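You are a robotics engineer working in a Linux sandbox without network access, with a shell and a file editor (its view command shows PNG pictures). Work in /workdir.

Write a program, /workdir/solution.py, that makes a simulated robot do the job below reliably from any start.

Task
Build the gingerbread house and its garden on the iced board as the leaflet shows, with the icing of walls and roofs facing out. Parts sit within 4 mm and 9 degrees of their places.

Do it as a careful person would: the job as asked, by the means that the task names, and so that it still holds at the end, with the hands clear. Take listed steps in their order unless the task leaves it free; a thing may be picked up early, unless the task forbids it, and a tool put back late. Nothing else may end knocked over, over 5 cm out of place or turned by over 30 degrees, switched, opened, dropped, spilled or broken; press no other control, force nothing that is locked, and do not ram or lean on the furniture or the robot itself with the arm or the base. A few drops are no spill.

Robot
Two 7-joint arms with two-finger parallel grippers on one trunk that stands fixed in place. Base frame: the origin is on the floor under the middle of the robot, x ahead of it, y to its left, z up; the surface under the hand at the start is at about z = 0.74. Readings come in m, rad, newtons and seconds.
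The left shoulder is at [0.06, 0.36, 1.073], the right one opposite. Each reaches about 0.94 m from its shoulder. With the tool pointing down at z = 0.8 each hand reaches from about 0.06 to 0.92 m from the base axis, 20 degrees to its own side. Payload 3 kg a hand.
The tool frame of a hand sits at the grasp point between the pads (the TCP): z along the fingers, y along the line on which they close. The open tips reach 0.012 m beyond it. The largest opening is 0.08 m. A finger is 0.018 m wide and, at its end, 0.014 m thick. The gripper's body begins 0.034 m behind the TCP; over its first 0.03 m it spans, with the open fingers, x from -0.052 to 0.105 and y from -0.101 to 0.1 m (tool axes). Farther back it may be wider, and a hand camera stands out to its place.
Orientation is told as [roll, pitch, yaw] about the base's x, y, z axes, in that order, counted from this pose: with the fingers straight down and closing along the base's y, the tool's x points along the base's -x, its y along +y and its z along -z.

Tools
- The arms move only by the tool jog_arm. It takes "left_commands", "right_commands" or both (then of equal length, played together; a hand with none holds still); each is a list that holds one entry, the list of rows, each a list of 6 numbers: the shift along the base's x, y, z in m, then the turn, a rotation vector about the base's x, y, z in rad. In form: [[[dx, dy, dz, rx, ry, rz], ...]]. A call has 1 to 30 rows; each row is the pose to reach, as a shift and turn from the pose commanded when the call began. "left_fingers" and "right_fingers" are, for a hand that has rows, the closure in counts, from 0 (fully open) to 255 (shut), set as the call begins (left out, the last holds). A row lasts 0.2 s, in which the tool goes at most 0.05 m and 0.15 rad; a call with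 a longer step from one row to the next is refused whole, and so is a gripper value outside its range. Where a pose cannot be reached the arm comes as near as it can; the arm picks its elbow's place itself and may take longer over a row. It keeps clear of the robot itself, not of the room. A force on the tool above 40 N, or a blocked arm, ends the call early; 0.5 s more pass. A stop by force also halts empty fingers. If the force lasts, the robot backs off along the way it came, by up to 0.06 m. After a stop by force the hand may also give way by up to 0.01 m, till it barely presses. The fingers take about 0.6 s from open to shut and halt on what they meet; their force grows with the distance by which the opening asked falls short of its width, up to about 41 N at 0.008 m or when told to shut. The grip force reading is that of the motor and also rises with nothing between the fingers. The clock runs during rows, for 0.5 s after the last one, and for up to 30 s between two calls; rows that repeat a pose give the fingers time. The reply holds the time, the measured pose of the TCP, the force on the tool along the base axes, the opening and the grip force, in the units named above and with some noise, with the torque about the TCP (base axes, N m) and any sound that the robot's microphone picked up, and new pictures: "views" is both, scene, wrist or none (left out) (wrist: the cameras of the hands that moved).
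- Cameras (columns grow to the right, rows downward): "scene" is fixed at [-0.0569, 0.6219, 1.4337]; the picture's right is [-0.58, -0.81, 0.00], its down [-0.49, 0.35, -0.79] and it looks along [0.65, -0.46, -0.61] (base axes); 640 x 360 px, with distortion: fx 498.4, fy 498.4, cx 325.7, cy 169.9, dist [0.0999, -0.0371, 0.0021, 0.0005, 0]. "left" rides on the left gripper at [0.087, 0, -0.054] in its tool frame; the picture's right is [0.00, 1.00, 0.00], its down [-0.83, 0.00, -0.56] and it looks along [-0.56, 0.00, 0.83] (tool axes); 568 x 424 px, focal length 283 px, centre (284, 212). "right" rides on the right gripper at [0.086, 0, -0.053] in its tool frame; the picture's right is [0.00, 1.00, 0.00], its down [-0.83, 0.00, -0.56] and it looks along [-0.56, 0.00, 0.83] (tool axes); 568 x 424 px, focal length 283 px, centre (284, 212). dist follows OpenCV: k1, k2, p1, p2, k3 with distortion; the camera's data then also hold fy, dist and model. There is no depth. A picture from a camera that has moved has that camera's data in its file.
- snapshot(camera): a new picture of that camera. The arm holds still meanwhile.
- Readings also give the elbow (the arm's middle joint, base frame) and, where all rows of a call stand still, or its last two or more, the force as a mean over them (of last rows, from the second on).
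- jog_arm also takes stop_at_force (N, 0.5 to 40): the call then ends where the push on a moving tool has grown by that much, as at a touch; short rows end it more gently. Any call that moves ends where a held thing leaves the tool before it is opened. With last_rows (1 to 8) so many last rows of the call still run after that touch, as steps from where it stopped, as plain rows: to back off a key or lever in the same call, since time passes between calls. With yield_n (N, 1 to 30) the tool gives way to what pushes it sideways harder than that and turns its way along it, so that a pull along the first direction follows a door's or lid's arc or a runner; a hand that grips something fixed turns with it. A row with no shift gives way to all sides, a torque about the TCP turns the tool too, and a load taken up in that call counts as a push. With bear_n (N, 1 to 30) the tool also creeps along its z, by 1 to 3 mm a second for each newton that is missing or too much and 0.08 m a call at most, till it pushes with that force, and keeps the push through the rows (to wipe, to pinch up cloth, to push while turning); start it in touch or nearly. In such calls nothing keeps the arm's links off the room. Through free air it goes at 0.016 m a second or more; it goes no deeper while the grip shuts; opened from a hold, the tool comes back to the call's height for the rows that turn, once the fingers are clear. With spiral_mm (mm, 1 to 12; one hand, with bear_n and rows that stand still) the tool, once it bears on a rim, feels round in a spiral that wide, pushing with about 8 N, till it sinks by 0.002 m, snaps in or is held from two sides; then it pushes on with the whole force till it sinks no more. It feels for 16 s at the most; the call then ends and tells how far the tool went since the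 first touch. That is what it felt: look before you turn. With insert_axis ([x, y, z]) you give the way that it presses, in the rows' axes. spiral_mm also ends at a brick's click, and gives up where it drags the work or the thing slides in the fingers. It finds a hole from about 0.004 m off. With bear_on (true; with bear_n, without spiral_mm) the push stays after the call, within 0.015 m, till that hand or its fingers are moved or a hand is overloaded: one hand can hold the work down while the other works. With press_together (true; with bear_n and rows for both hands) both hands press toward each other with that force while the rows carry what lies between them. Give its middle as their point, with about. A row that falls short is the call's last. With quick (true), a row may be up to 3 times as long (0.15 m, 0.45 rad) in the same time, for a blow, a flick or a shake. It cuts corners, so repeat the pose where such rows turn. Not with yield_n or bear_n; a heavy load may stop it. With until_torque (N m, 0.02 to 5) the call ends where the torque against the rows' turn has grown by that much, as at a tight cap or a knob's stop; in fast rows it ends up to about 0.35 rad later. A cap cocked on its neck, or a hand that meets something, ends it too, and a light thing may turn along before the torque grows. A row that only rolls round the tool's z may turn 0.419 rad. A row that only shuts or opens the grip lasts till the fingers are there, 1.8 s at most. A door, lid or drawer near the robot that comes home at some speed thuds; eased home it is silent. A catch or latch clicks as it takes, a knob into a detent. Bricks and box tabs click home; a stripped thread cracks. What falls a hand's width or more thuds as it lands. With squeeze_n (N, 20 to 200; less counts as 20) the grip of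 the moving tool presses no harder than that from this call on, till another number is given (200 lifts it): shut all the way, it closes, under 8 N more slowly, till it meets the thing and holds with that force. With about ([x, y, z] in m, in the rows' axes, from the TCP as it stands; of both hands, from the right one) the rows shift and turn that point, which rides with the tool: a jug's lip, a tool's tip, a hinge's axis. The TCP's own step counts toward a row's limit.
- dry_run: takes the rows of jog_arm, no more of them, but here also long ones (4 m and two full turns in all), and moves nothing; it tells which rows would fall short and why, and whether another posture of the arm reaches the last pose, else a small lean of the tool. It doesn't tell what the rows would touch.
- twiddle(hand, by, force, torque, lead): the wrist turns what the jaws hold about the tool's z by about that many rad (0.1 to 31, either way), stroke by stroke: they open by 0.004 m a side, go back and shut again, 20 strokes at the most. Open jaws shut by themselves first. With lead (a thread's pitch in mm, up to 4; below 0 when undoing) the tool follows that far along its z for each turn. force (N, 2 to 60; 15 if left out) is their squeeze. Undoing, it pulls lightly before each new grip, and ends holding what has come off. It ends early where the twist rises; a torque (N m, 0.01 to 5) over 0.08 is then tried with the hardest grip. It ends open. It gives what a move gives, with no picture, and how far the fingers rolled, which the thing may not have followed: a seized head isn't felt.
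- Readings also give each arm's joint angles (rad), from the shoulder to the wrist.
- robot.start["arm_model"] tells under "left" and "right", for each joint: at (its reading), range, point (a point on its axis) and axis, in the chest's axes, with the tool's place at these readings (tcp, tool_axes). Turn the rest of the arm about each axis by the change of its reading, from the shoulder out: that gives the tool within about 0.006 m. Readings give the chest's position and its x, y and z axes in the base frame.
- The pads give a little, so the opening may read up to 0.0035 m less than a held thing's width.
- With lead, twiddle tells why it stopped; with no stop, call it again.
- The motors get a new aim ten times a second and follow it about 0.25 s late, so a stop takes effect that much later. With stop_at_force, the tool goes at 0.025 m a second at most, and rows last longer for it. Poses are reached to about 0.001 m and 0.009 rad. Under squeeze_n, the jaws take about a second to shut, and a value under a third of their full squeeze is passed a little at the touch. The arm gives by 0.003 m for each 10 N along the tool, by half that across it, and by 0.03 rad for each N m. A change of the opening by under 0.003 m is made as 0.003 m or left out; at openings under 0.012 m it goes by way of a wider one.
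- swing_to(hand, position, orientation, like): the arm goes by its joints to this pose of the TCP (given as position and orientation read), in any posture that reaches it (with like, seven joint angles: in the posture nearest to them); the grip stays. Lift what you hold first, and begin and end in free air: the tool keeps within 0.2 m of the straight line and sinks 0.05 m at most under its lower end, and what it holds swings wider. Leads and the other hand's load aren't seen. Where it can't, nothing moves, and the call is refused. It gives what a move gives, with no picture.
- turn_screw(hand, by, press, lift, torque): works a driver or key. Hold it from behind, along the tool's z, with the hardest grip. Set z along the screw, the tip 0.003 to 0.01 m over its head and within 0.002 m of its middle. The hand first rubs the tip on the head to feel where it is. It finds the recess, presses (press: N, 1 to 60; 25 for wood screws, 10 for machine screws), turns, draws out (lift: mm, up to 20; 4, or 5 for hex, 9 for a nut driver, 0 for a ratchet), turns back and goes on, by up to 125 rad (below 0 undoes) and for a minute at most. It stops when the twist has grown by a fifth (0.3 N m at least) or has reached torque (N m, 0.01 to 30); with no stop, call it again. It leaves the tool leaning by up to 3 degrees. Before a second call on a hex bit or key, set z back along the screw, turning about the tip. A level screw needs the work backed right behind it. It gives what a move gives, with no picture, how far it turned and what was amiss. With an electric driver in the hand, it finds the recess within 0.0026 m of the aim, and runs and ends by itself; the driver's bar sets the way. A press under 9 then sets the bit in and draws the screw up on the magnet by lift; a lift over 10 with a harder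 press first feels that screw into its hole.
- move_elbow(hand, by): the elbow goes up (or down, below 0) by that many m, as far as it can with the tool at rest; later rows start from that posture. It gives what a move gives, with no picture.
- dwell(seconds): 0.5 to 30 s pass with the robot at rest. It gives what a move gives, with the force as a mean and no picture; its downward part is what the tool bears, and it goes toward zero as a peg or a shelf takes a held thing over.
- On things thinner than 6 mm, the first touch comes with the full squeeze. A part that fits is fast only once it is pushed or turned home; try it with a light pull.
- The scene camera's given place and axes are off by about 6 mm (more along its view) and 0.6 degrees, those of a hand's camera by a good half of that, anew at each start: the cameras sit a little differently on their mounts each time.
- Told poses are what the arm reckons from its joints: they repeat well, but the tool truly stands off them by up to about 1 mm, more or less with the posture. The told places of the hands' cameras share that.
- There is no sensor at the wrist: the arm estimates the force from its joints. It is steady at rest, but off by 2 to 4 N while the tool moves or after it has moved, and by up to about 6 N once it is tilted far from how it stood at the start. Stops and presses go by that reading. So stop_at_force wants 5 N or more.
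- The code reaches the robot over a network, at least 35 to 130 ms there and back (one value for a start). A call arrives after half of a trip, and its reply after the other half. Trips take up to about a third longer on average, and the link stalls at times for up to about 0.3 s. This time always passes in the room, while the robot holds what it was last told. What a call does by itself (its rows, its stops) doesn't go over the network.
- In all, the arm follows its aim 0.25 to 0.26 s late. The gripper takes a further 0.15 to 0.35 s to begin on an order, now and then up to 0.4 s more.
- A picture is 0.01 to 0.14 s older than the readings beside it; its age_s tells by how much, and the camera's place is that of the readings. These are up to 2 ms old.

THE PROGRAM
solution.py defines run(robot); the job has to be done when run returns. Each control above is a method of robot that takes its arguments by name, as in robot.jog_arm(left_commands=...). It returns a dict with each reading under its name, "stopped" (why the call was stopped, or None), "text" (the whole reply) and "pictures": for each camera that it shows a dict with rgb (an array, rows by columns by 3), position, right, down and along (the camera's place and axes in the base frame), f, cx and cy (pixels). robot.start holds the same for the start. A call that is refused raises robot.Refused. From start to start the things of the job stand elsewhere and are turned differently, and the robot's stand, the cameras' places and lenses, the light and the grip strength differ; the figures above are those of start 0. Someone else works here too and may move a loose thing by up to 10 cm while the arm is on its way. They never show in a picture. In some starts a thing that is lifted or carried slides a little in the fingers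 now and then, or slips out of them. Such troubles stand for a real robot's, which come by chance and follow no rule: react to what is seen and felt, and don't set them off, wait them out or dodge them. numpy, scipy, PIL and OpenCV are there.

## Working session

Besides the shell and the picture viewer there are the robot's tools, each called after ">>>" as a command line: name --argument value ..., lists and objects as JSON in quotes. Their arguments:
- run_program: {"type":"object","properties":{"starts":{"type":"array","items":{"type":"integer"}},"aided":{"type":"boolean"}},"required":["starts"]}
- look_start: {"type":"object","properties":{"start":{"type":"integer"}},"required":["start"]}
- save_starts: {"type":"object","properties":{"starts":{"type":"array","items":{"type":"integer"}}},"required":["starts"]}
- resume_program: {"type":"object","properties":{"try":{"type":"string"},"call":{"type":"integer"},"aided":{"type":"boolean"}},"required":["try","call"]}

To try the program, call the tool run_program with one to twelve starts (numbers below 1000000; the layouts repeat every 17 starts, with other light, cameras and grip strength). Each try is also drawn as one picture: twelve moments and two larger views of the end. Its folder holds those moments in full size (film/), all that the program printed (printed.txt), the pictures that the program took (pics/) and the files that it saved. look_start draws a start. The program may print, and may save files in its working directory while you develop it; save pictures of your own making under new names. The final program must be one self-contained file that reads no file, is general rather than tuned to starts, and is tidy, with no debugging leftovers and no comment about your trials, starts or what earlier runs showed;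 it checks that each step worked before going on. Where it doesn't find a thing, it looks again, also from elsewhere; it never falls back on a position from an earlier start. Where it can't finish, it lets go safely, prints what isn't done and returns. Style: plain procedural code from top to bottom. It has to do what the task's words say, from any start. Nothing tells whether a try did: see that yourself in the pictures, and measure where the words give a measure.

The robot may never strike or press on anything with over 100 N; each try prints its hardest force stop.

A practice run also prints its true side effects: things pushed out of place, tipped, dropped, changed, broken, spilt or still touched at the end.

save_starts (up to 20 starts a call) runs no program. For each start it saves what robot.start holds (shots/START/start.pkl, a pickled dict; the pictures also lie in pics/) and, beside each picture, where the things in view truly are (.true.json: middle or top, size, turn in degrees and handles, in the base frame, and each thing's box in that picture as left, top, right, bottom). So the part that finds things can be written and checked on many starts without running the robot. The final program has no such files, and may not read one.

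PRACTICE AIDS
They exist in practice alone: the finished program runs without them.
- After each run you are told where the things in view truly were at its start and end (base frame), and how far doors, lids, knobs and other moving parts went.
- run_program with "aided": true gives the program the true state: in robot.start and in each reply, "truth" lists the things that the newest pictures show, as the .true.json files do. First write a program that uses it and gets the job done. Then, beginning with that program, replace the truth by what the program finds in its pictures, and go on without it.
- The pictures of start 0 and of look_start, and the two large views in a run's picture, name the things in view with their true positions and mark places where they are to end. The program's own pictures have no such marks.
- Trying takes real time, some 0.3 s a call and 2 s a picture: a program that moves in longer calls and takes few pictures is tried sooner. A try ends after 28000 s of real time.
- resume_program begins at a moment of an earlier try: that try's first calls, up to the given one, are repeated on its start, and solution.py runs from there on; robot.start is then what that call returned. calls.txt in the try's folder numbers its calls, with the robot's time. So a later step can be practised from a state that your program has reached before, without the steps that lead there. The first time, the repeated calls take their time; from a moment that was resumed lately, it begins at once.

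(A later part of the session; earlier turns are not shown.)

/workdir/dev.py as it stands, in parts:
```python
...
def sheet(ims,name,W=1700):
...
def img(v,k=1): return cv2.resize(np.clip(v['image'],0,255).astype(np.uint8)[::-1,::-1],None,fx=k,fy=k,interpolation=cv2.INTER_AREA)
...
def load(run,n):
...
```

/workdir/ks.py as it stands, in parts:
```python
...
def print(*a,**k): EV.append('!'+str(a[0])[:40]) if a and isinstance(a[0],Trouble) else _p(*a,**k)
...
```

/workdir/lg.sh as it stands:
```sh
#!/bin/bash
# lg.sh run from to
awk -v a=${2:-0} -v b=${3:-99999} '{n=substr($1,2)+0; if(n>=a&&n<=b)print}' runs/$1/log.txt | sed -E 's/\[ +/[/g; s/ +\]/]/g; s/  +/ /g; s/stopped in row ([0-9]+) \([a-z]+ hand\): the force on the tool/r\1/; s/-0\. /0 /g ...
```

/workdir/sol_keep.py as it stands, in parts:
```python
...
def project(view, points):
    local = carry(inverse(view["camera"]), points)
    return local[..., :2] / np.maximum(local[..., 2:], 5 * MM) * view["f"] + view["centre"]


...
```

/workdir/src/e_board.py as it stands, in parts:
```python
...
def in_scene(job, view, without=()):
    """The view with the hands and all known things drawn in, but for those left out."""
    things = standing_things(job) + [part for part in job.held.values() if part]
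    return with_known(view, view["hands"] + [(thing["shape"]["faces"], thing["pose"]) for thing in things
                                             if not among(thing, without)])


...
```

```bash
cd /workdir; cat src/c_vision.py; cat dev.py; cat v2.py
```

```text
# ---------------------------------------------------------------------------------------------------
# Pictures
# ---------------------------------------------------------------------------------------------------

COLOURS = ["", "any", "white", "brown", "green", "red", "yellow"]


def project(view, points):
    local = carry(inverse(view["camera"]), points)
    return local[..., :2] / np.maximum(local[..., 2:], 5 * MM) * view["f"] + view["centre"]


def sample(image, pixels):
    """The image at these pixels, an array with two leading axes."""
    return cv2.remap(image, np.ascontiguousarray(pixels, np.float32), None, cv2.INTER_LINEAR,
                     borderMode=cv2.BORDER_REPLICATE)


def step_up(values, low, high):
    return np.clip((values - low) / (high - low), 0, 1)


def colour_maps(image):
    """For each colour of the kit, how much each pixel of a white-balanced picture looks like it (0 to 255)."""
    smooth = cv2.GaussianBlur(image, (0, 0), 0.7)
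    red, green, blue = [np.log(smooth[..., k] + 4) for k in range(3)]
    warm, yellow = red - green, green - blue
    maps = dict(
        white=step_up(-np.hypot(warm, yellow), -0.17, -0.09) * np.interp(smooth[..., 1], (25, 45, 75), (0, 0.55, 1)),
        brown=step_up(warm - 0.25 * yellow, 0.17, 0.27) * step_up(yellow - 0.5 * warm, -0.1, 0.0)
        * step_up(-yellow + 1.5 * warm, -0.35, -0.2),
        green=step_up(-warm + 0.3 * yellow, 0.28, 0.45),
        red=step_up(warm, 0.35, 0.55) * step_up(0.5 * warm - yellow, 0.0, 0.15),
        yellow=step_up(yellow - 1.5 * warm, 0.15, 0.35) * step_up(yellow, 0.45, 0.6) * step_up(warm, -0.1, 0.05))
    return {name: np.rint(255 * values).astype(np.uint8) for name, values in maps.items()}


def make_view(picture, balance=(1, 1, 1)):
    """A picture, white-balanced, with its colour maps and with its camera at the told place."""
    image = picture["rgb"]
    centre = np.array([picture["cx"], picture["cy"]])
    if "dist" in picture:
        lens = np.array([[picture["f"], 0, centre[0]], [0, picture["fy"], centre[1]], [0, 0, 1]])
        image = cv2.undistort(image, lens, np.array(picture["dist"], float))
    image = image.astype(np.float32) * np.array(balance, np.float32)
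    axes = Rotation.from_matrix(np.c_[picture["right"], picture["down"], picture["along"]]).as_matrix()
    told = frame(axes, picture["position"])
    return dict(picture=picture, image=image, maps=colour_maps(image), size=np.array(image.shape[1::-1]),
                told=told, camera=told, f=picture["f"], centre=centre)


def cut_at_lens(ring):
    """The piece of a polygon, given in a camera's frame, that lies ahead of the camera."""
    ahead = ring[:, 2] - 5 * MM
    kept = []
    for i in range(len(ring)):
        if ahead[i - 1] * ahead[i] < 0:
            kept.append(ring[i - 1] + (ring[i] - ring[i - 1]) * ahead[i - 1] / (ahead[i - 1] - ahead[i]))
        if ahead[i] >= 0:
            kept.append(ring[i])
    return np.array(kept).reshape(-1, 3)


def with_known(view, things):
    """The view with a drawing of what is known to be in it: for each pixel, the depth and the colour."""
    depth = np.full(view["size"][::-1], 9, np.float32)
    known = np.zeros(depth.shape, np.uint8)
    for faces, pose in things:
        to_camera = inverse(view["camera"]) @ pose
        eye = inverse(to_camera)[:3, 3]
        for rings, normal, colour in faces:
            offset = normal @ (rings[0][0] - eye)
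            if offset > -1e-5:
                continue
            rings = [carry(to_camera, ring) for ring in rings]
            rings = [ring if ring[:, 2].min() > 5 * MM else cut_at_lens(ring) for ring in rings]
            if not len(rings[0]):
                continue
            rings = [ring[:, :2] / ring[:, 2:] * view["f"] + view["centre"] for ring in rings if len(ring)]
            low = np.maximum(rings[0].min(0), 0).astype(int)
            high = np.minimum(rings[0].max(0) + 2, view["size"]).astype(int)
            if (high <= low).any():
                continue
            mask = np.zeros((high - low)[::-1], np.uint8)
            cv2.fillPoly(mask, [np.rint((ring - low) * 8).astype(np.int32) for ring in rings], 1, shift=3)
            facing = to_camera[:3, :3] @ normal / offset
            us, vs = [(np.arange(low[k], high[k]) - view["centre"][k]) / view["f"] for k in (0, 1)]
            here = 1 / np.maximum(facing[0] * us + facing[1] * vs[:, None] + facing[2], 0.1)
            patch = np.s_[low[1]:high[1], low[0]:high[0]]
            nearer = (mask > 0) & (here < depth[patch])
            depth[patch][nearer], known[patch][nearer] = here[nearer], COLOURS.index(colour)
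    return dict(view, depth=cv2.erode(depth, np.ones((3, 3), np.uint8)), known=known, gains={})


def pixel_index(view, points):
    """Row and column of each point's pixel, and whether it is in the picture with nothing known before it."""
    local = (points - view["camera"][:3, 3].astype(points.dtype)) @ view["camera"][:3, :3].astype(points.dtype)
    scale = view["f"] / np.maximum(local[..., 2], 5 * MM)
    columns, rows = [(local[..., k] * scale + float(view["centre"][k] + 0.5)).astype(np.int32) for k in (0, 1)]
    inside = (columns > 2) & (columns < view["size"][0] - 3) & (rows > 2) & (rows < view["size"][1] - 3)
    index = rows * inside, columns * inside
    return index, inside & (local[..., 2] > 0.02) & (local[..., 2] < view["depth"][index] + 4 * MM)


def explained(view, colour):
    """The pixels where a known thing accounts for this colour."""
    mask = np.isin(view["known"], [COLOURS.index(colour), COLOURS.index("any")])
    return cv2.dilate(mask.astype(np.uint8), np.ones((5, 5), np.uint8))


def visible_edges(shape, pose, view, creases=False):
    """The points of the shape's edges that stand out in the view, in the shape's frame."""
    eye = view["camera"][:3, 3]
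    edges = shape["edges"]
    to_eye = carry(inverse(pose), eye) - edges[:, :3]
    facing = [np.sum(unit(to_eye) * edges[:, k:k + 3], 1) for k in (6, 9)]
    outline = (facing[0] > 0) != (facing[1] > 0)
    sharp = (np.minimum(*facing) > 0.12) & (np.sum(edges[:, 6:9] * edges[:, 9:12], 1) < 0.75)
    points = carry(pose, edges[:, :3])
    wanted = edges[:, 2] > -1e-6 if shape is BOARD else outline | (sharp & creases)
    keep = np.flatnonzero(wanted & pixel_index(view, points)[1])
    edges, outline, points, colours = edges[keep], outline[keep], points[keep], shape["edge_colours"][keep]
    if shape is BOARD:
        return dict(rows=edges, outline=outline | True, colours=colours, telling=outline | True)
    outward = unit(np.cross(edges[:, 3:6], to_eye[keep]))
    outward *= np.sign(np.sum(outward * (edges[:, 6:9] + edges[:, 9:12]), 1) + 1e-9)[:, None]
    outward = outward @ pose[:3, :3].T
    beyond = points + 1.5 * outward * np.linalg.norm(to_eye[keep], axis=1, keepdims=True) / view["f"]
    clear = ~hides(shape, pose, eye, points + 0.3 * MM * outward * outline[:, None], 0.8 * MM)
    outline &= ~hides(shape, pose, eye, eye + 3 * (beyond - eye))
    clear &= outline | creases
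    behind = np.array(COLOURS)[view["known"][pixel_index(view, beyond)[0]]]
    return dict(rows=edges[clear], outline=outline[clear], colours=colours[clear],
                telling=(outline & (behind != colours))[clear])


def match_edges(edges, pose, view, reach):
    """Looks across each edge point for the edge in the picture, up to reach pixels away.

    Gives the points, how their pixel moves across the edge per metre, the pixels still to go, their
    weights in a fit, and how clearly each edge was seen."""
    rows = edges["rows"]
    points = carry(pose, rows[:, :3])
    if not len(rows):
        return points, points, *np.zeros((3, 0))
    pixels = project(view, points)
    along = project(view, carry(pose, rows[:, :3] + rows[:, 3:6] * rows[:, 12:])) - pixels
    length = np.linalg.norm(along, axis=1)
    along = unit(along)
    across = along[:, ::-1] * [1, -1]
    outward = project(view, carry(pose, rows[:, :3] + 0.2 * MM * (rows[:, 6:9] + rows[:, 9:12]))) - pixels
    across *= np.sign(np.sum(across * outward, 1) + 1e-9)[:, None]
    offsets = np.arange(-reach - 2, reach + 2.01, 0.5)
    line = pixels[:, None] + across[:, None] * offsets[:, None]
    profile = sum(sample(view["image"], line + k * along[:, None]) for k in (-0.8, 0, 0.8)) / 3
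    slope = np.linalg.norm(profile[:, 5:-3] - profile[:, 3:-5], axis=2)
    level = np.linalg.norm(profile[:, 4:-4], axis=2) + 40
    own = np.zeros(line.shape[:2], np.float32)
    for colour in set(edges["colours"]):
        own[edges["colours"] == colour] = sample(view["maps"][colour], line[edges["colours"] == colour]) / 255
    inside, outside = own[:, :-8], own[:, 8:]
    likely = np.where(edges["outline"][:, None], (0.05 + inside) * (1.15 - outside), 0.5 * inside * outside)
    peak = (slope[:, 1:-1] >= slope[:, :-2]) & (slope[:, 1:-1] > slope[:, 2:])
    score = (np.minimum(slope / level, 0.2) * likely * np.exp(-(offsets[4:-4] / reach) ** 2))[:, 1:-1] * peak
    best = score.argmax(1) + 1
    index = np.arange(len(rows))
    before, at, after = [slope[index, best + k] for k in (-1, 0, 1)]
    found = offsets[4:-4][best] + 0.25 * np.clip((before - after) / np.minimum(before - 2 * at + after, -1e-6), -1, 1)
    strength = step_up(at / level[index, best], 0.02, 0.08) * np.minimum(likely[index, best] * 1.5, 1)
    strength *= peak[index, best - 1]
    local = carry(inverse(view["camera"]), points)
    gradient = np.c_[across, -np.sum(across * local[:, :2], 1) / local[:, 2]] * view["f"] / local[:, 2:]
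    return points, gradient @ view["camera"][:3, :3].T, found, strength * np.minimum(length / 2, 1), strength


def motion_effect(points, gradient, about):
    """How the pixels move across their edges for a small shift and turn given in the frame about."""
    return np.c_[gradient @ about[:3, :3], np.cross(points - about[:3, 3], gradient) @ about[:3, :3]]


def robust_solve(effect, misses, weights, offset, spread, width):
    """The step that best removes the misses (pixels) while offset + step stays within its spread."""
    step = np.zeros(len(offset))
    for _ in range(4):
        trust = weights / (1 + ((misses - effect @ step) / width) ** 2) ** 2
        normal = effect.T @ (effect * trust[:, None]) + np.diag(spread ** -2.0)
        step = np.linalg.solve(normal, effect.T @ (trust * misses) - offset / spread ** 2)
    return step


def fit_pose(shape, pose, views, spread, reaches, about=None, creases=False):
    """Moves a shape till its edges lie on those in the views.

    The pose stays near its first value by spread: shifts and turns in the frame about, or the shape's middle.
    Gives the pose, the share of its edges that was found, and how many of their points were in sight."""
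    about = pose @ shift(*shape["middle"]) if about is None else about
    held, twist = inverse(about) @ pose, np.zeros(6)
    for count, reach in enumerate(reaches):
        if count % 2 == 0:
            edges = [visible_edges(shape, pose, view, creases) for view in views]
        matches = [(*match_edges(seen, pose, view, reach), seen["telling"]) for seen, view in zip(edges, views)]
        points, gradient, misses, weights, strength, telling = [np.concatenate(column) for column in zip(*matches)]
        effect = motion_effect(points, gradient, shifted(about, about[:3, :3] @ twist[:3]))
        step = robust_solve(effect, misses, weights, twist, spread, max(reach / 3, 0.7))
        twist += step
        pose = about @ from_twist(twist) @ held
    found = (strength > 0.35) & (np.abs(misses - effect @ step) < 1.2)
    return pose, (found & telling).sum() / (telling.sum() + 5), telling.sum()
import glob,pickle,time,json
for f in sorted(glob.glob('/workdir/src/*.py')): exec(compile(open(f).read(),f,'exec'))
np.set_printoptions(suppress=True,linewidth=170,precision=3)
def mk(pic,bal=np.ones(3),M=np.eye(4)): return with_known(make_view(pic,bal),[])
def ld(f): return pickle.load(open(f,'rb'))
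def truthpose(t):
    n=t['name'].replace('gingerbread ','');c=np.array(t['centre']);y=t['yaw']*DEG
    if n=='roof': return n,shift(c[0],c[1],0.743)@turn(z=y+90*DEG)@turn(x=-90*DEG)@shift(z=-0.031)
    if n=='gumdrop': return 'red gumdrop',shift(c[0],c[1],0.74)
    return n,shift(c[0],c[1],t['foot_top_z'][0])@turn(z=y)
def overlay(v,items,k=3,crop=None,creases=False,pad=25):
    im=cv2.resize(np.clip(v['image'],0,255).astype(np.uint8),None,fx=k,fy=k,interpolation=cv2.INTER_CUBIC);al=[]
    for sh,T in items:
        e=visible_edges(sh,T,v,creases);px=project(v,carry(T,e['rows'][:,:3]));al.append(px)
        for p,o in zip(px,e['outline']): cv2.circle(im,tuple(np.round((p+0.5)*k-0.5).astype(int)),0 if k<3 else 1,(0,255,255) if o else (255,255,0),-1)
    if crop and sum(map(len,al)):
        al=np.vstack(al);a=np.maximum(al.min(0)-pad,0).astype(int)*k;b=(al.max(0)+pad).astype(int)*k;im=im[a[1]:b[1],a[0]:b[0]]
    return im[::-1,::-1]
def sheet(ims,name,W=1700):
    rows=[];cur=[];w=0
    for im in ims:
        if cur and w+im.shape[1]>W: rows.append(cur);cur=[];w=0
        cur.append(im);w+=im.shape[1]
    rows.append(cur);out=np.zeros((sum(max(i.shape[0] for i in r) for r in rows),max(sum(i.shape[1] for i in r) for r in rows),3),np.uint8);y=0
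    for r in rows:
        x=0
        for im in r: out[y:y+im.shape[0],x:x+im.shape[1]]=im;x+=im.shape[1]
        y+=max(i.shape[0] for i in r)
    cv2.imwrite(f'/workdir/pics/{name}.png',out[...,::-1])
ML=from_twist(np.array([2.1,-1.8,3.9,-1.4,1.2,-0.6])/1000);MR=from_twist(np.array([1.1,-4.9,6.4,-3.7,2.4,1.3])/1000)
def v9(n,h):
    d=ld(f'runs/009_start59/{n}.pkl');return mk(d['pic'],[1/1.06,1,1/.965] if h=='l' else [1,1,1],ML if h=='l' else MR),d
def tool(r,h): return frame(Rotation.from_euler('xyz',r[h+'_orientation']).as_matrix()@np.diag([-1.,1,-1]),r[h+'_position'])
def truths(s):
    out=[]
    for f in glob.glob(f'/workdir/shots/{s%17}/pics/*.true.json'):
        for t in json.load(open(f))['things']:
            if not any(t['name']==o['name'] and t['centre']==o['centre'] for o in out): out.append(t)
    return out
def survey(s):
    d=ld(sorted(glob.glob(f'/workdir/runs/*_start{s}/survey.pkl'))[-1])
    full=lambda v: dict(v,**{k:x for k,x in make_view(v['picture'],d['balance'][v['hand']]).items() if k in('image','maps')})
    job=SimpleNamespace(robot=None,reading=d['reading'],table=d['board'][2,3]-BOARD_HEIGHT,board=dict(shape=BOARD,pose=d['board']),parts=[],held=dict.fromkeys(HANDS),in_hand={},random=np.random.default_rng(1),arms=d['arms'],mount=d['mount'],balance=d['balance'],lens=d['lens'])
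    job.bias={h:np.zeros(3) for h in HANDS};job.offset=dict(job.bias);job.fixtures=[job.board];job.aim={h:tool_pose(job,h) for h in HANDS}
    return job,[full(v) for v in d['close']],[full(v) for v in d['views']]
def img(v,k=1): return cv2.resize(np.clip(v['image'],0,255).astype(np.uint8)[::-1,::-1],None,fx=k,fy=k,interpolation=cv2.INTER_AREA)
def scene(s):
    job,c,v=survey(s);F=ld(f'found{s}.pkl');job.fixtures.append(dict(shape=LEAFLET,pose=F[-1][1],margin=3*MM))
    job.parts=[dict(kind=k,shape=SHAPES[k],pose=settled(job,SHAPES[k],T)) for k,T in F[:-1]];job.fixtures+=racks_under(job,job.parts)
    job.setbacks={h:[] for h in HANDS};job.stands=[];job.width={}
    return job
def desc(h,base=None):
    T=(h.stop.pose if base is None else base)@h.grip
    return f"{h.hand[0]} w{h.width*1000:.0f} p{(h.grip[:3,3]*1000).round().astype(int)} z{T[:3,2].round(2)} c{h.cost:.1f}"+(f" g{h.gap*1000:.1f} s{h.stop.cost:.1f}" if hasattr(h,'gap') else '')
def upto(s,n):
    job=scene(s)
    for i,st in enumerate(STEPS):
        goal=job.board['pose']@st['pose']
        part=min([p for p in job.parts if p['kind']==st['kind'] and 'done' not in p],key=lambda p:np.linalg.norm((p['pose']-goal)[:3,3]-(0,np.sign(st['pose'][1,3]),0)))
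        if part['shape']['plate']: job.stands.append(shift(*part['pose'][:2,3],job.table+RACK_FLOOR)@turn(z=np.arctan2(part['pose'][1,0],part['pose'][0,0])))
        if i==n: return job,part,st,goal
        part['pose']=goal;part['done']=1
def load(run,n):
    f=sorted(glob.glob(f'/workdir/runs/{run}/d{n:04d}_*.pkl' if isinstance(n,int) else f'/workdir/runs/{run}/d{n}*.pkl'))[0];d=ld(f)
    job=SimpleNamespace(robot=None,random=np.random.default_rng(1),watching=None,overview=[],doubts=[],**{k:d[k] for k in('reading','table','in_hand','width','mount','balance','lens','arms','aim','setbacks')})
    for h in HANDS: job.arms[h].setdefault('ranges',np.array(ld('/workdir/shots/0/start.pkl')['arm_model'][h]['range']))
    for k in('offset','bias','sag'): setattr(job,k,d.get(k,{h:np.zeros(3) for h in HANDS}))
    job.parts=[dict(kind=k,shape=SHAPES[k],pose=T) for k,T in d['parts']];job.held={h:job.parts[i[0]] if i else None for h,i in d['held'].items()}
    job.board=dict(shape=BOARD,pose=d['board']);job.leaflet=dict(shape=LEAFLET,pose=d['leaflet'],margin=3*MM);job.fixtures=[job.leaflet,job.board]
    for T,b in d['racks']: job.fixtures.append(dict(shape=rack_shape(b[0,0]/MM,b[1,0]/MM),pose=T))
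    vs=[]
    for v in d['views']:
        p=dict(v['picture'],rgb=cv2.imdecode(v['picture']['rgb'],1)[...,::-1]);m=make_view(p,job.balance[v['hand']]);vs.append(dict(v,picture=p,image=m['image'],maps=m['maps']))
    return job,vs,d
def tw(T): t=to_twist(T);return f"{(t[:3]*1000).round(1)}{np.degrees(t[3:]).round(1)}"
def rel(a,b): return f"{((a[:3,3]-b[:3,3])*1000).round(1)}{np.degrees(rotation_vector(a@inverse(b))).round(1)}"
def fixstops(st):
    for s in st:
        if not hasattr(s,'drag'): s.drag=(0,0,0)
        if not hasattr(s,'rest'): s.rest=s.pose
    return st
# v2.py run name[,name..] kind [half-size px] : crops around one part, overlay
from dev import *
import sys
run=sys.argv[1];ims=[];H=int(sys.argv[4]) if len(sys.argv)>4 else 70;k=280/H/1
for n in sys.argv[2].split(','):
    job,vs,d=load(run,n);ps=[p for p in job.parts if p['kind']==sys.argv[3].replace('_',' ') and p['pose'] is not None]
    for v in vs[-5:]:
        p=min(ps,key=lambda p:np.linalg.norm(middle_of(p)-v['camera'][:3,3]))
        if d.get('fit') is not None and 'trouble' not in n: p['pose']=d['fit']
        c=project(v,middle_of(p)[None])[0];s=k/2
        M=np.array([[-s,0,140+s*c[0]],[0,-s,140+s*c[1]]]);im=cv2.warpAffine(np.clip(v['image'],0,255).astype(np.uint8),M,(280,280),flags=cv2.INTER_CUBIC)
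        e=visible_edges(p['shape'],p['pose'],in_scene(job,v,[p]),False)
        if len(e['rows']):
            for q in project(v,carry(p['pose'],e['rows'][:,:3])): cv2.circle(im,tuple(np.round(M@np.r_[q,1]).astype(int)),0,(0,255,255),-1)
        cv2.putText(im,n[:6]+v['hand'][0],(3,14),0,.5,(0,0,255));ims.append(im)
sheet(ims,'a',1700)
```

```bash
cd /workdir; export OMP_NUM_THREADS=1 OPENBLAS_NUM_THREADS=1; cat > t70.py <<'E'
from dev import *
job,vs,d=load('029_start138','0421')
P=np.array([.4844,.4358,.76]);ims=[]
print(job.balance)
for v in vs:
    s=in_scene(job,v)
    c=project(v,P[None])[0].astype(int);print(v['hand'],c,np.linalg.norm(v['camera'][:3,3]-P).round(2), v['image'][c[1],c[0]] if 0<c[0]<568 and 0<c[1]<424 else None)
    ims+= [img(v,.75),cv2.resize(np.dstack([v['maps']['brown'],v['maps']['red'],v['maps']['white']])[::-1,::-1].copy(),None,fx=.75,fy=.75)]
sheet(ims,'a',1750)
E
python t70.py; grep -n "chimney" src/b_kit.py
```

```text
{'left': array([0.982, 1.   , 0.986]), 'right': array([0.981, 1.   , 0.981])}
left [287 215] 0.24 [71.712 64.    54.257]
left [284 214] 0.24 [203.347 206.    209.135]
left [282 215] 0.24 [203.347 205.    207.162]
left [280 212] 0.24 [177.806 179.    181.514]
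right [281 212] 0.24 [66.684 39.    20.599]
right [287 210] 0.24 [136.31  135.    133.401]
right [284 216] 0.29 [147.097 148.    146.153]
right [287 211] 0.24 [117.677 119.    114.764]
90:def chimney():
91:    """The chimney is soft: a full squeeze would dent it."""
123:    "chimney": chimney(),
152:    step("chimney", "chimney", (HOUSE_X, 0, 108.3), 90, 15, ("ridge",), covers=("left roof", "right roof")),
```

View /workdir/pics/a.png

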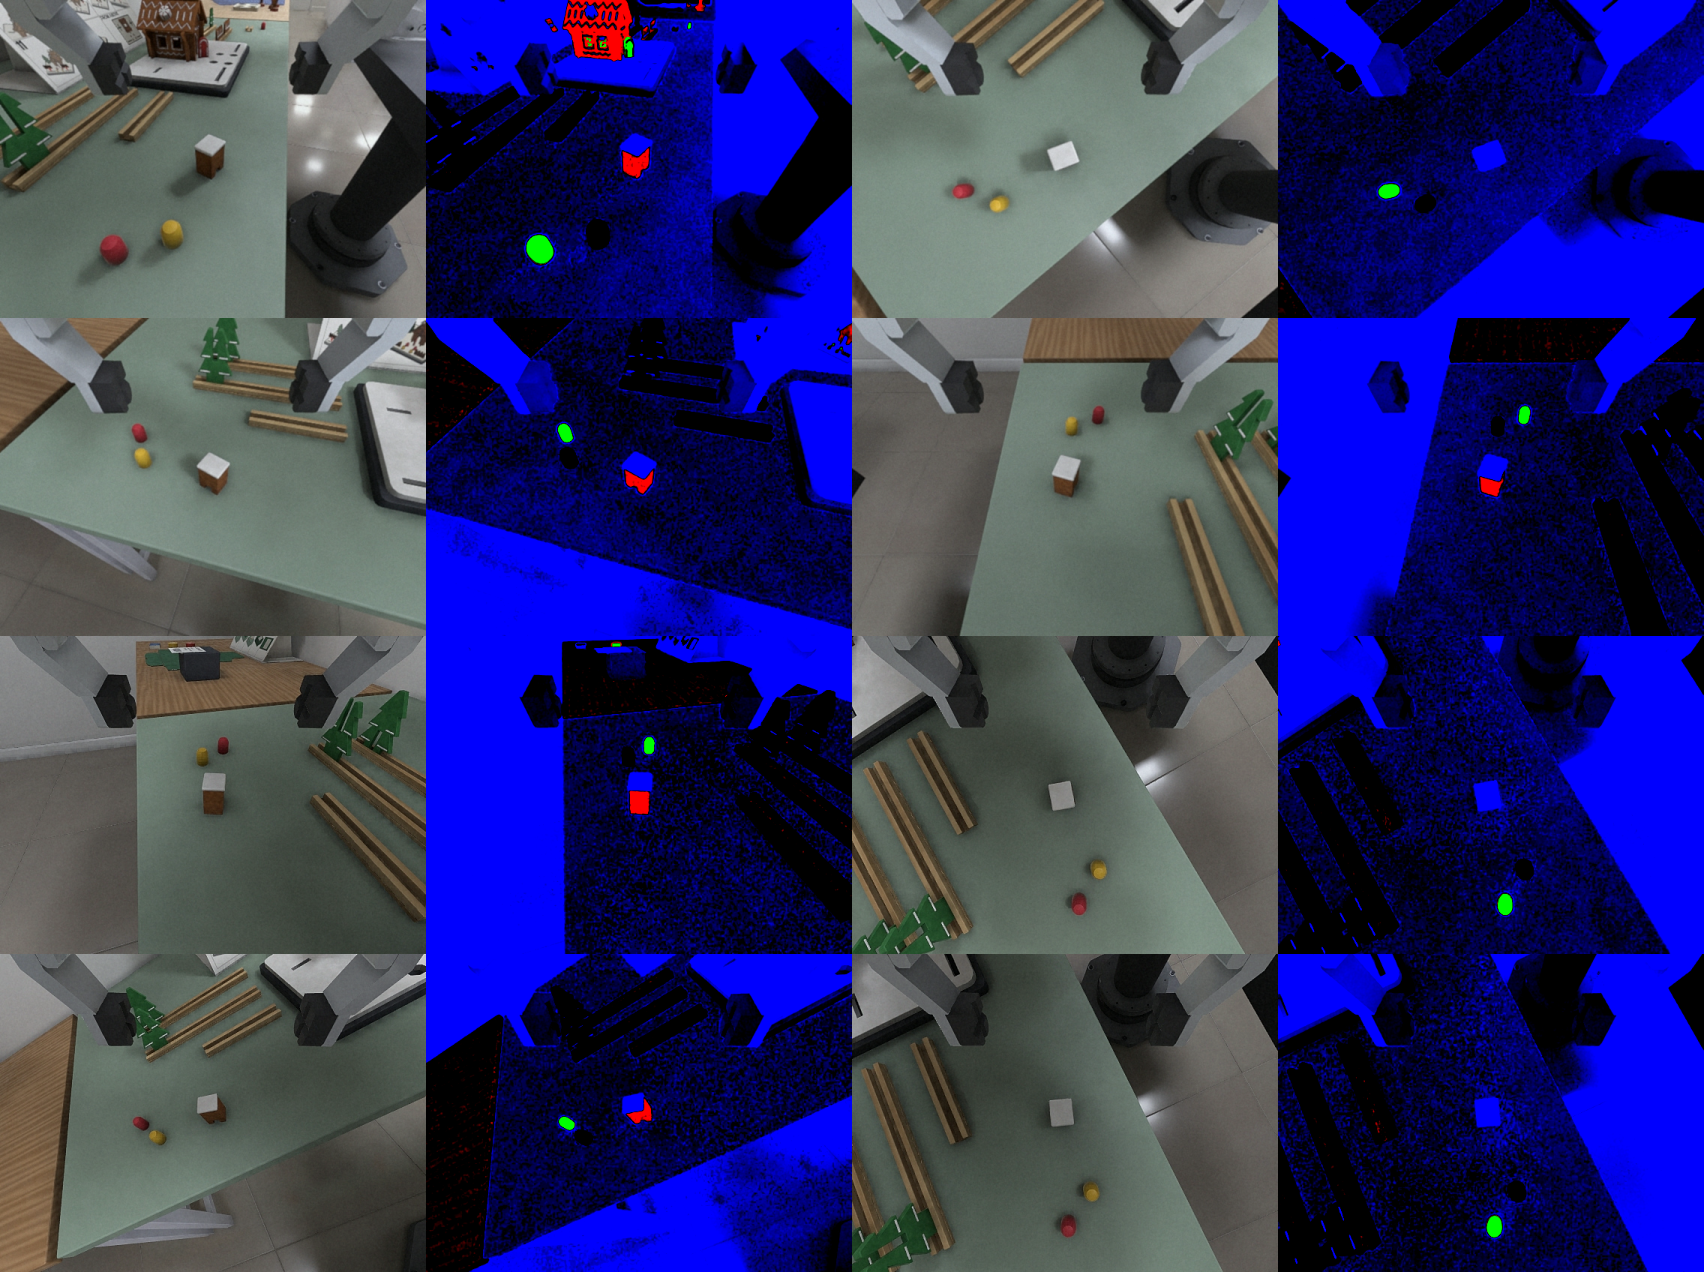

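```bash
cd /workdir; sed -n 1,163p src/b_kit.py; ./lg.sh 029_start139 0 420 200
```

```text
# ---------------------------------------------------------------------------------------------------
# The kit. A plate's frame lies in the middle of its lower edge: x along it, z up, the icing toward -y.
# The board's frame lies in the middle of its iced top: x toward the house, y toward the tall fir.
# ---------------------------------------------------------------------------------------------------

BOARD_HEIGHT = 22 * MM
SLOT_DEPTH = 8 * MM
HOUSE_X = 40
ABOUT_FACE = turn(z=np.pi)
ICING_UP = turn(x=-90 * DEG)
DOOR_SLOT = shift(-27.1 * MM, 5 * MM) @ turn(z=35 * DEG)


def board_shape():
    def ring(points):
        return [(x, -y) for x, y in points]

    rounded = [(sx * (98 + 12 * np.cos(a)), sy * (133 + 12 * np.sin(a)))
               for sx, sy in ((1, 1), (-1, 1), (-1, -1), (1, -1))
               for a in np.linspace(0, np.pi / 2, 5)[::sx * sy]]
    door = carry(DOOR_SLOT, np.array([(x, y, 0) for x, y in rectangle(-13.5, 13.5, -4, 4)]) * MM)[:, :2] / MM
    holes = [ring(door)]
    for s in (1, -1):
        holes += [ring(rectangle(HOUSE_X - 59, HOUSE_X + 59, s * 29, s * 37)),
                  ring(rectangle(HOUSE_X - 4, HOUSE_X + 4, s * 92, s * 124)),
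                  ring(rectangle(-94, -86, s * 55, s * 131)),
                  polygon(10.6, 8, -58, s * 30), polygon(10.6, 8, -92, s * 30)]
    return make_shape([prism([rounded] + holes, -8, 0, "white", LYING), block(-116, 116, -151, 151, -22, -8)], 2 * MM)


def across(*points):
    """Pinches from the left edge to the right edge at these points (x, z) of the right edge."""
    return [((-x, 0, z), (x, 0, z)) for x, z in points]


def both_sides(*pinches):
    """Pinches in a plate's plane, each from a point (x, z) to another, and their mirror images."""
    return list({((s * x0, 0, z0), (s * x1, 0, z1)) for x0, z0, x1, z1 in pinches for s in (1, -1)})


def plate(half, pinches, colour="brown", holes=(), twins=(), **traits):
    """A plate. Pinches are pairs of points on its rim for the fingers, and twins are poses that serve as well."""
    return make_shape([prism([mirrored(half)] + list(holes), -3, 3, colour)], colour=colour, plate=True,
                      pinches=sorted(pinches), twins=[np.eye(4), *twins], rests=[ICING_UP, ICING_UP @ ABOUT_FACE], **traits)


def arch(radius, z):
    return [(radius * np.sin(a), z + radius * np.cos(a)) for a in np.linspace(0, np.pi / 2, 5)]


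def notch(x, z, depth):
    """An 8 mm notch at x in an edge at height z, with its bevelled mouth, walked toward +x."""
    mouth = z + 1.5 * np.sign(depth)
    return [(x - 5.5, z), (x - 4, mouth), (x - 4, z + depth), (x + 4, z + depth), (x + 4, mouth), (x + 5.5, z)]


def gable(foot, holes=(), pinches=()):
    upper = [(47, 0), (47, 41.5), (63.5, 57.8), (59.2, 62.1), (57.2, 61.8), (50.2, 57.3), (4.5, 103), (4, 101),
             (4, 93), (0, 93)]
    return plate(foot + notch(33, 0, 33.5) + upper, both_sides((45.5, -1.5, 59.2, 62.1), *pinches), holes=holes)


def fir_tip(tiers, top, cut):
    return plate([(0, cut)] + notch(0, 0, cut)[3:] + [(15, 0)] + tiers + [top, (0, top[1])],
                 across(*tiers[1::2]), "green", twins=[ABOUT_FACE], pointed=True)


def fir_foot(tiers, prong, cut):
    raised = [(x, z + 8) for x, z in tiers]
    return plate([(0, 0), (15, 0)] + raised + [prong] + notch(0, prong[1], cut - prong[1])[:2:-1] + [(0, cut)],
                 across((15, 8), *raised[1::2]), "green", twins=[ABOUT_FACE], pointed=True)


def gumdrop(colour):
    ring = [polygon(8.6, 20)]
    return make_shape([prism(ring, 0, 18, colour, LYING), prism(ring, 18, 24.4, colour, LYING, 0.63)],
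                      colour=colour, plate=False, pinches=across((8.6, 8), (8.6, 14), (8.6, 18)),
                      twins=[turn(z=angle * DEG) for angle in range(0, 360, 18)], rests=[np.eye(4)])


def roof():
    """A roof is taken by the knob on its iced side, with the fingertips a little over the icing."""
    knob = [((10.5 * np.cos(a), -13, 31 + 10.5 * np.sin(a)), (-10.5 * np.cos(a), -13, 31 - 10.5 * np.sin(a)))
            for a in np.arange(0, 180, 30) * DEG]
    return make_shape([block(-62.5, 62.5, -3, 3, 0, 62, "brown"), prism([polygon(10.5, 20, 0, 31)], -17, -3, "white")],
                      colour="brown", plate=False, pinches=knob + both_sides((0, 0, 0, 62), (25, 0, 25, 62)),
                      twins=[np.eye(4), shift(z=62 * MM) @ turn(y=np.pi)], rests=[ICING_UP], icing=2 * MM)


def chimney():
    """The chimney is soft: a full squeeze would dent it."""
    body = prism([mirrored([(0, 9)] + notch(0, 0, 9)[3:] + [(13, 0), (13, 36), (0, 36)])], -11, 11, "brown")
    pinches = across((13, 10), (13, 19), (13.7, 36.5))
    pinches += [((0, -y, z), (0, y, z)) for y, z in ((11, 19), (11.7, 36.5))] + [((0, 0, 0), (0, 0, 39.7))]
    return make_shape([body, block(-13.7, 13.7, -11.7, 11.7, 36, 39.7, "white")], colour="brown", plate=False,
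                      pinches=pinches, twins=[np.eye(4), ABOUT_FACE], rests=[np.eye(4)], soft=True)


def rack_shape(x0, x1):
    rails = [block(x0, x1, -10, -4, 0, 12, "brown"), block(x0, x1, 4, 10, 0, 12, "brown")]
    return make_shape(rails + [block(x0, x1, -4, 4, 0, 4, "brown")], 2 * MM)


TALL_TIERS = [(15, 14.5), (29, 14.5), (16, 38.5), (24, 38.5), (13, 62.5), (18.5, 62.5)]
SHORT_TIERS = [(15, 10.5), (25, 10.5), (14, 28), (20.7, 28), (11.5, 44.5), (16, 44.5)]
BOARD = board_shape()
LEAFLET = make_shape([block(-210, 210, 0, 3, 0, 297, "any")], 3 * MM)
LEAFLET_LEAN = turn(z=-90 * DEG) @ turn(x=-30 * DEG)
LEAFLET_BOUND = shift(0.13, 0, -BOARD_HEIGHT) @ LEAFLET_LEAN    # the leaflet stands no nearer to the board than this
UNSEEN_HEIGHT = 0.11                                            # nothing else on the table is taller than this
SHAPES = {
    "side wall": plate([(0, 0), (58, 0), (58, 74)] + notch(43, 74, -33.5)[::-1] + [(0, 74)],
                       both_sides((0, 0, 0, 74), (14, 0, 14, 74), (28, 0, 28, 74), (52, 0, 52, 74)),
                       holes=[rectangle(8, 26, 32, 52.5), rectangle(-26, -8, 32, 52.5)]),
    "door gable": gable(arch(13, 30) + [(13, 0)], pinches=[(13, 18, 47, 18), (13, 8, 47, 8)]),
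    "window gable": gable([(0, 0)], [polygon(10.3, 12, 0, 60)]),
    "door": plate([(0, 0), (12.5, 0)] + arch(12.5, 37.2)[::-1],
                  across(*[(12.5, z) for z in (5, 10, 20, 32, 36.5)]) + both_sides((0, 0, 0, 49.7)), "red",
                  twins=[ABOUT_FACE]),
    "roof": roof(),
    "ridge": plate([(0, 0)] + notch(43, 0, 8) + [(60, 0), (60, 38), (14.5, 38), (12.5, 33), (0, 33)],
                   both_sides((0, 0, 0, 33), (25, 0, 25, 38), (52, 0, 52, 38)), twins=[ABOUT_FACE]),
    "chimney": chimney(),
    "tall fir foot": fir_foot(TALL_TIERS, (8.5, 87), 43.5),
    "short fir foot": fir_foot(SHORT_TIERS, (8.5, 65), 33),
    "tall fir tip": fir_tip(TALL_TIERS, (2, 92), 37),
    "short fir tip": fir_tip(SHORT_TIERS, (2, 66), 26),
    "red gumdrop": gumdrop("red"),
    "yellow gumdrop": gumdrop("yellow"),
    "fence": plate([(0, 0), (37, 0), (37, 33), (30, 40), (23, 33), (23, 24), (17, 24), (17, 33), (10, 40), (3, 33),
                    (3, 24), (0, 24)], both_sides((10, 0, 10, 40), (30, 0, 30, 40)) + across((37, 12), (37, 24)),
                   twins=[ABOUT_FACE]),
}


def step(name, kind, place, heading, rise, rests_on=(), lean=0, covers=()):
    """A step of the leaflet: a part's place on the board, and from how high it has to come straight down."""
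    pose = shift(*np.array(place) * MM) @ turn(z=heading * DEG) @ turn(x=lean * DEG)
    return dict(name=name, kind=kind, pose=pose, rise=rise * MM, rests_on=rests_on, needs={*rests_on, *covers})


WALLS, GABLES = ("left wall", "right wall"), ("front gable", "rear gable")
STEPS = [
    step("left wall", "side wall", (HOUSE_X, 33, -8), 180, 8),
    step("right wall", "side wall", (HOUSE_X, -33, -8), 0, 8),
    step("rear gable", "window gable", (HOUSE_X + 43, 0, 0), 90, 66, WALLS),
    step("front gable", "door gable", (HOUSE_X - 43, 0, 0), -90, 66, WALLS),
    step("door", "door", (-27.1, 5, -8), 35, 8),
    step("left roof", "roof", (HOUSE_X, 52, 59.3), 180, 8, GABLES, -45),
    step("right roof", "roof", (HOUSE_X, -52, 59.3), 0, 8, GABLES, -45),
    step("ridge", "ridge", (HOUSE_X, 0, 84.2), 0, 22, GABLES),
    step("chimney", "chimney", (HOUSE_X, 0, 108.3), 90, 15, ("ridge",), covers=("left roof", "right roof")),
    step("tall fir foot", "tall fir foot", (HOUSE_X, 108, -8), -90, 8),
    step("short fir foot", "short fir foot", (HOUSE_X, -108, -8), -90, 8),
    step("tall fir tip", "tall fir tip", (HOUSE_X, 108, 0), 0, 79, ("tall fir foot",)),
    step("short fir tip", "short fir tip", (HOUSE_X, -108, 0), 0, 57, ("short fir foot",)),
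    step("left red gumdrop", "red gumdrop", (-58, 30, -8), 0, 8),
    step("right red gumdrop", "red gumdrop", (-58, -30, -8), 0, 8),
    step("left yellow gumdrop", "yellow gumdrop", (-92, 30, -8), 0, 8),
    step("right yellow gumdrop", "yellow gumdrop", (-92, -30, -8), 0, 8),
    step("left fence", "fence", (-90, 93, -8), -90, 8),
    step("right fence", "fence", (-90, -93, -8), -90, 8),
]
[35 57s] CALIB 0.81 1s [718.8 -0.5 761.1][0 -0.1 0.1] [('[-1.6 3.2 4.8][-0.1 0.2 -0.3]', array([-0.3, 0.6, -0.4]), array([0.4, -0.1, -1.])), ('[2.4 -3.1 4.7][0.2 0.1 -0.1]', array([0.3, -0.6, 0.4]), a
[71 118s] search roof s0.52 [780.9 -241.5 813.7][125.9 -125.3 -5.1]
[71 118s] search fence s0.54 [654.9 -510.8 743.5][-31. 111. -109.3]
[71 118s] search fence s0.55 [654.9 -510.9 743.6][-31.3 112.7 -107.8]
[71 118s] search chimney s0.38 [619.2 -549.6 749.8][-53.5 -91.6 92.4]
[71 118s] TABLE 36s missing ['roof', 'chimney', 'fence'] 3
[71 118s] CALIB 0.75 2s [719.4 -0.6 761.1][0. 0.1 -0.1] [('[-1. 2.3 4.6][-0.2 0.1 -0.2]', array([-0.1, 0.3, -0.1]), array([0.5, -0.3, -0.6])), ('[2.5 -4.1 3.6][0 0. -0.]', array([0.3, -0.2, -0.3]), ar
[71 118s] search chimney s0.49 [916.9 287.7 738.5][0.1 -0.9 94.]
[71 118s] TABLE 5s missing ['chimney'] 1
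[100 211s] NEAR [0.92 0.29 0.76] 4s missing [] 0
[128 274s] search fence None
[128 274s] search fence None
[128 274s] NEAR [0.67 -0.53 0.76] 1s missing ['fence'] 0
[164 333s] TABLE 1s missing [] 0
[164 333s] STEP left wall
[164 333s] PLAN side wall 4s l w6 p[10 0 73] z[0. 0.26 -0.97] c0.7 g5.3 s0.0 > l w6 p[10 0 73] z[0.26 0. -0.97] c0.8 g8.0 s0.0 GOAL
[169 353s] watch 1s ('[688.4 -242.5 901.7][18.4 139.6 97.7]', False)
[170 354s] grip s0.81 c1.0 n67 stay/2 [0.1 -0.1 0.][0.1 0.1 0.1] TRUE[0 0.6 0.9] y-90 tilt0
[175 362s] opening 0.0046 w6.0 17.2 F [2.5, 1.1, 0.9]
[182 372s] held s0.85 n515 stay/2 ch [-0.5 0.5 0.4][0.2 0.1 0.] goal [-0.7 0.8 27.6][0.3 -0.1 -0.] TRUE[0.2 0. 1.3] y180 tilt0
[185 375s] held s0.86 n513 stay/2 ch [-0.3 0.2 -0.4][0. 0 0.] goal [-0.2 0.3 11.3][0.3 -0.1 0.] TRUE[0.7 -0.5 1.6] y180 tilt0
[188 379s] held s0.84 n408 stay/2 ch [-0.1 -0.2 -0.1][0. 0 -0.1] goal [0. 0.1 0.6][0.3 -0.1 -0.] TRUE[0.6 -0.3 1.4] y180 tilt0
[192 384s] PLACED side wall s0.85 n586 stay/2 [0 -0.1 0.][0 -0.1 0.] TRUE[0.6 -0.3 0.9] y180 tilt0
[192 384s] STEP right wall
[192 384s] PLAN side wall 3s r w6 p[-10 0 73] z[0 -0.26 -0.97] c0.8 g5.3 s0.0 > r w6 p[-10 0 73] z[0.26 0. -0.97] c0.8 g8.0 s0.0 GOAL
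[200 407s] watch 2s ('[556. 168.8 896.][81.4 74.2 3.3]', False)
[201 408s] grip s0.91 c1.0 n82 stay/1 [-0.1 -0.1 -0.1][-0.1 0.1 -0.] TRUE[0.5 0.5 1.] y-90 tilt0
[205 416s] opening 0.0048 w6.0 18.4 F [-0.4, -0.4, 0.7]
[212 425s] held s0.71 n517 stay/5 ch [-0.4 -0.2 -0.1][0 0.1 -0.1] goal [-0.5 -0.6 27.9][-0.1 0. -0.2] TRUE[1.1 1.2 1.] y0 tilt0
[215 429s] held s0.79 n508 MOVED from 0.70/2 ch [-0.4 -0.2 0.4][-0.1 0. 0.] goal [-0.1 -0.1 10.7][-0.2 0.1 -0.2] TRUE[0.6 0.6 1.2] y0 tilt0
[218 433s] held s0.78 n414 stay/2 ch [0.2 -0.1 -0.2][0 -0.1 -0.1] goal [0.1 -0.2 1.][-0.1 0 -0.3] TRUE[0.5 0.8 1.] y0 tilt0
[222 438s] PLACED side wall s0.85 n491 MOVED from 0.71/2 [-0.2 0.5 0.][0 -0.1 -0.5] TRUE[0.8 0.1 0.9] y0 tilt0
[222 438s] STEP rear gable
[222 438s] PLAN window gable 2s r w6 p[-1 0 90] z[0.14 -0.5 -0.86] c1.4 g8.0 s1.1 > r w6 p[-1 0 90] z[0 0.5 -0.87] c1.6 g8.0 s0.0 GOAL
[227 453s] watch 1s ('[526.2 75.4 948.7][118.7 37.3 73.2]', False)
[228 454s] grip s0.96 c1.0 n164 stay/1 [0.1 -0.1 0.2][0.1 0.3 0.] TRUE[0.1 0.5 1.2] y-90 tilt0
[232 463s] opening 0.0048 w6.0 18.8 F [-0.6, -0.7, 1.1]
[233 463s] STOP right stopped in row 6 (right hand): the held thing left the tool; the comma F [-1.0, 0.0, -0.8] at [0.8358, -0.2443, 0.8615]
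[233 464s] TROUBLE the window gable slipped out of the right hand s0.96 n164
[269 546s] search window gable s0.85 [859.2 -243.5 752.9][68.7 -68.7 -69.7]
[269 546s] NEAR [0.84 -0.25 0.76] 4s missing [] 0
[269 546s] STEP rear gable
[269 546s] PLAN window gable 1s None
[269 546s] try without ['fence'] False
[269 546s] try without ['fence', 'fence'] False
[269 546s] try without ['fence', 'fence', 'short fir foot'] False
[269 546s] try without ['fence', 'fence', 'short fir foot', 'short fir tip'] False
[269 546s] try without ['fence', 'fence', 'short fir foot', 'short fir tip', 'red gumdrop'] False
[269 546s] PLAN window gable 7s r w65 p[56 10 30] z[0.05 -0.25 -0.97] c4.2 g1.0 s0.0 > MEET l w65 p[-52 -11 30] z[-0.05 -0.98 -0.21] c2.3[0.66 0.2 0.91]
[273 571s] grip s0.69 c1.0 n195 stay/5 [0.1 -0.1 -0.5][0.1 0.1 -0.] TRUE[0.2 0.5 1.8] y-90 tilt90
[276 578s] opening 0.0622 w65.1 4.2 F [-1.6, -0.1, 5.1]
[280 581s] STOP right stopped in row 3 (right hand): the held thing left the tool; the comma F [-0.4, -1.5, 0.2] at [0.7922, -0.2647, 0.8247]
[280 582s] TROUBLE the window gable slipped out of the right hand s0.69 n195
[315 660s] search window gable s0.87 [847.1 -240.6 752.8][62.9 -76.8 -78.1]
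[315 660s] NEAR [0.77 -0.21 0.76] 5s missing [] 0
[315 660s] STEP rear gable
[315 660s] PLAN window gable 14s r w65 p[49 10 31] z[0 0.26 -0.97] c4.1 g1.1 s0.0 > MEET l w6 p[-36 0 28] z[0.83 0.46 -0.31] c1.1[0.59 -0.13 0.9]
[319 683s] grip s0.86 c1.0 n277 stay/2 [0.2 0.3 -0.4][0.1 0.1 0.] TRUE[-4. -1.2 1.6] y-101 tilt90
[322 690s] opening 0.0622 w65.1 4.6 F [-1.9, -1.6, 6.1]
[326 693s] STOP right stopped in row 4 (right hand): the held thing left the tool; the comma F [0.5, -1.7, -0.5] at [0.7901, -0.2635, 0.825]
[326 694s] TROUBLE the window gable slipped out of the right hand s0.86 n277
[361 771s] search window gable s0.89 [839. -242.7 752.9][62.5 -77.4 -78.7]
[361 771s] NEAR [0.77 -0.22 0.76] 6s missing [] 0
[361 771s] STEP rear gable
[361 771s] PLAN window gable 27s r w65 p[49 10 31] z[0 0.26 -0.97] c5.5 g0.7 s0.0 > MEET l w6 p[-36 0 28] z[-0.4 -0.79 -0.46] c1.1[0.67 -0.15 0.91]
[365 807s] grip s0.87 c1.0 n318 stay/2 [0 0.2 -0.4][0.1 0.2 0.] TRUE[-4. -0.7 1.5] y-102 tilt90
[368 814s] opening 0.0624 w65.1 4.2 F [-1.2, -0.4, 3.7]
[372 817s] STOP right stopped in row 3 (right hand): the held thing left the tool; the comma F [-0.1, -1.0, 0.5] at [0.77, -0.2667, 0.8288]
[372 818s] TROUBLE the window gable slipped out of the right hand s0.87 n318
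[406 893s] search window gable s0.90 [831.3 -252.3 752.9][57.3 -83.6 -85.3]
[406 893s] NEAR [0.75 -0.22 0.76] 6s missing [] 0
[406 893s] STEP rear gable
[406 893s] PLAN window gable 11s r w65 p[-52 8 30] z[0 0. -1.] c4.2 g0.7 s0.0 > MEET l w6 p[53 0 51] z[-0.03 -0.7 -0.71] c2.3 g3.1 s0.0[0.58 0.03 0.89]
[411 920s] grip s0.76 c1.0 n302 stay/2 [0.3 0. -0.6][0.1 0.2 -0.1] TRUE[-7.3 1.1 1.5] y-111 tilt90
[414 927s] opening 0.0625 w65.1 4.9 F [-0.5, 0.0, 3.8]
[418 930s] STOP right stopped in row 7 (right hand): the held thing left the tool; the comma F [0.0, -0.6, -1.5] at [0.7509, -0.1651, 0.8338]
[418 932s] TROUBLE the window gable slipped out of the right hand s0.76 n302
```

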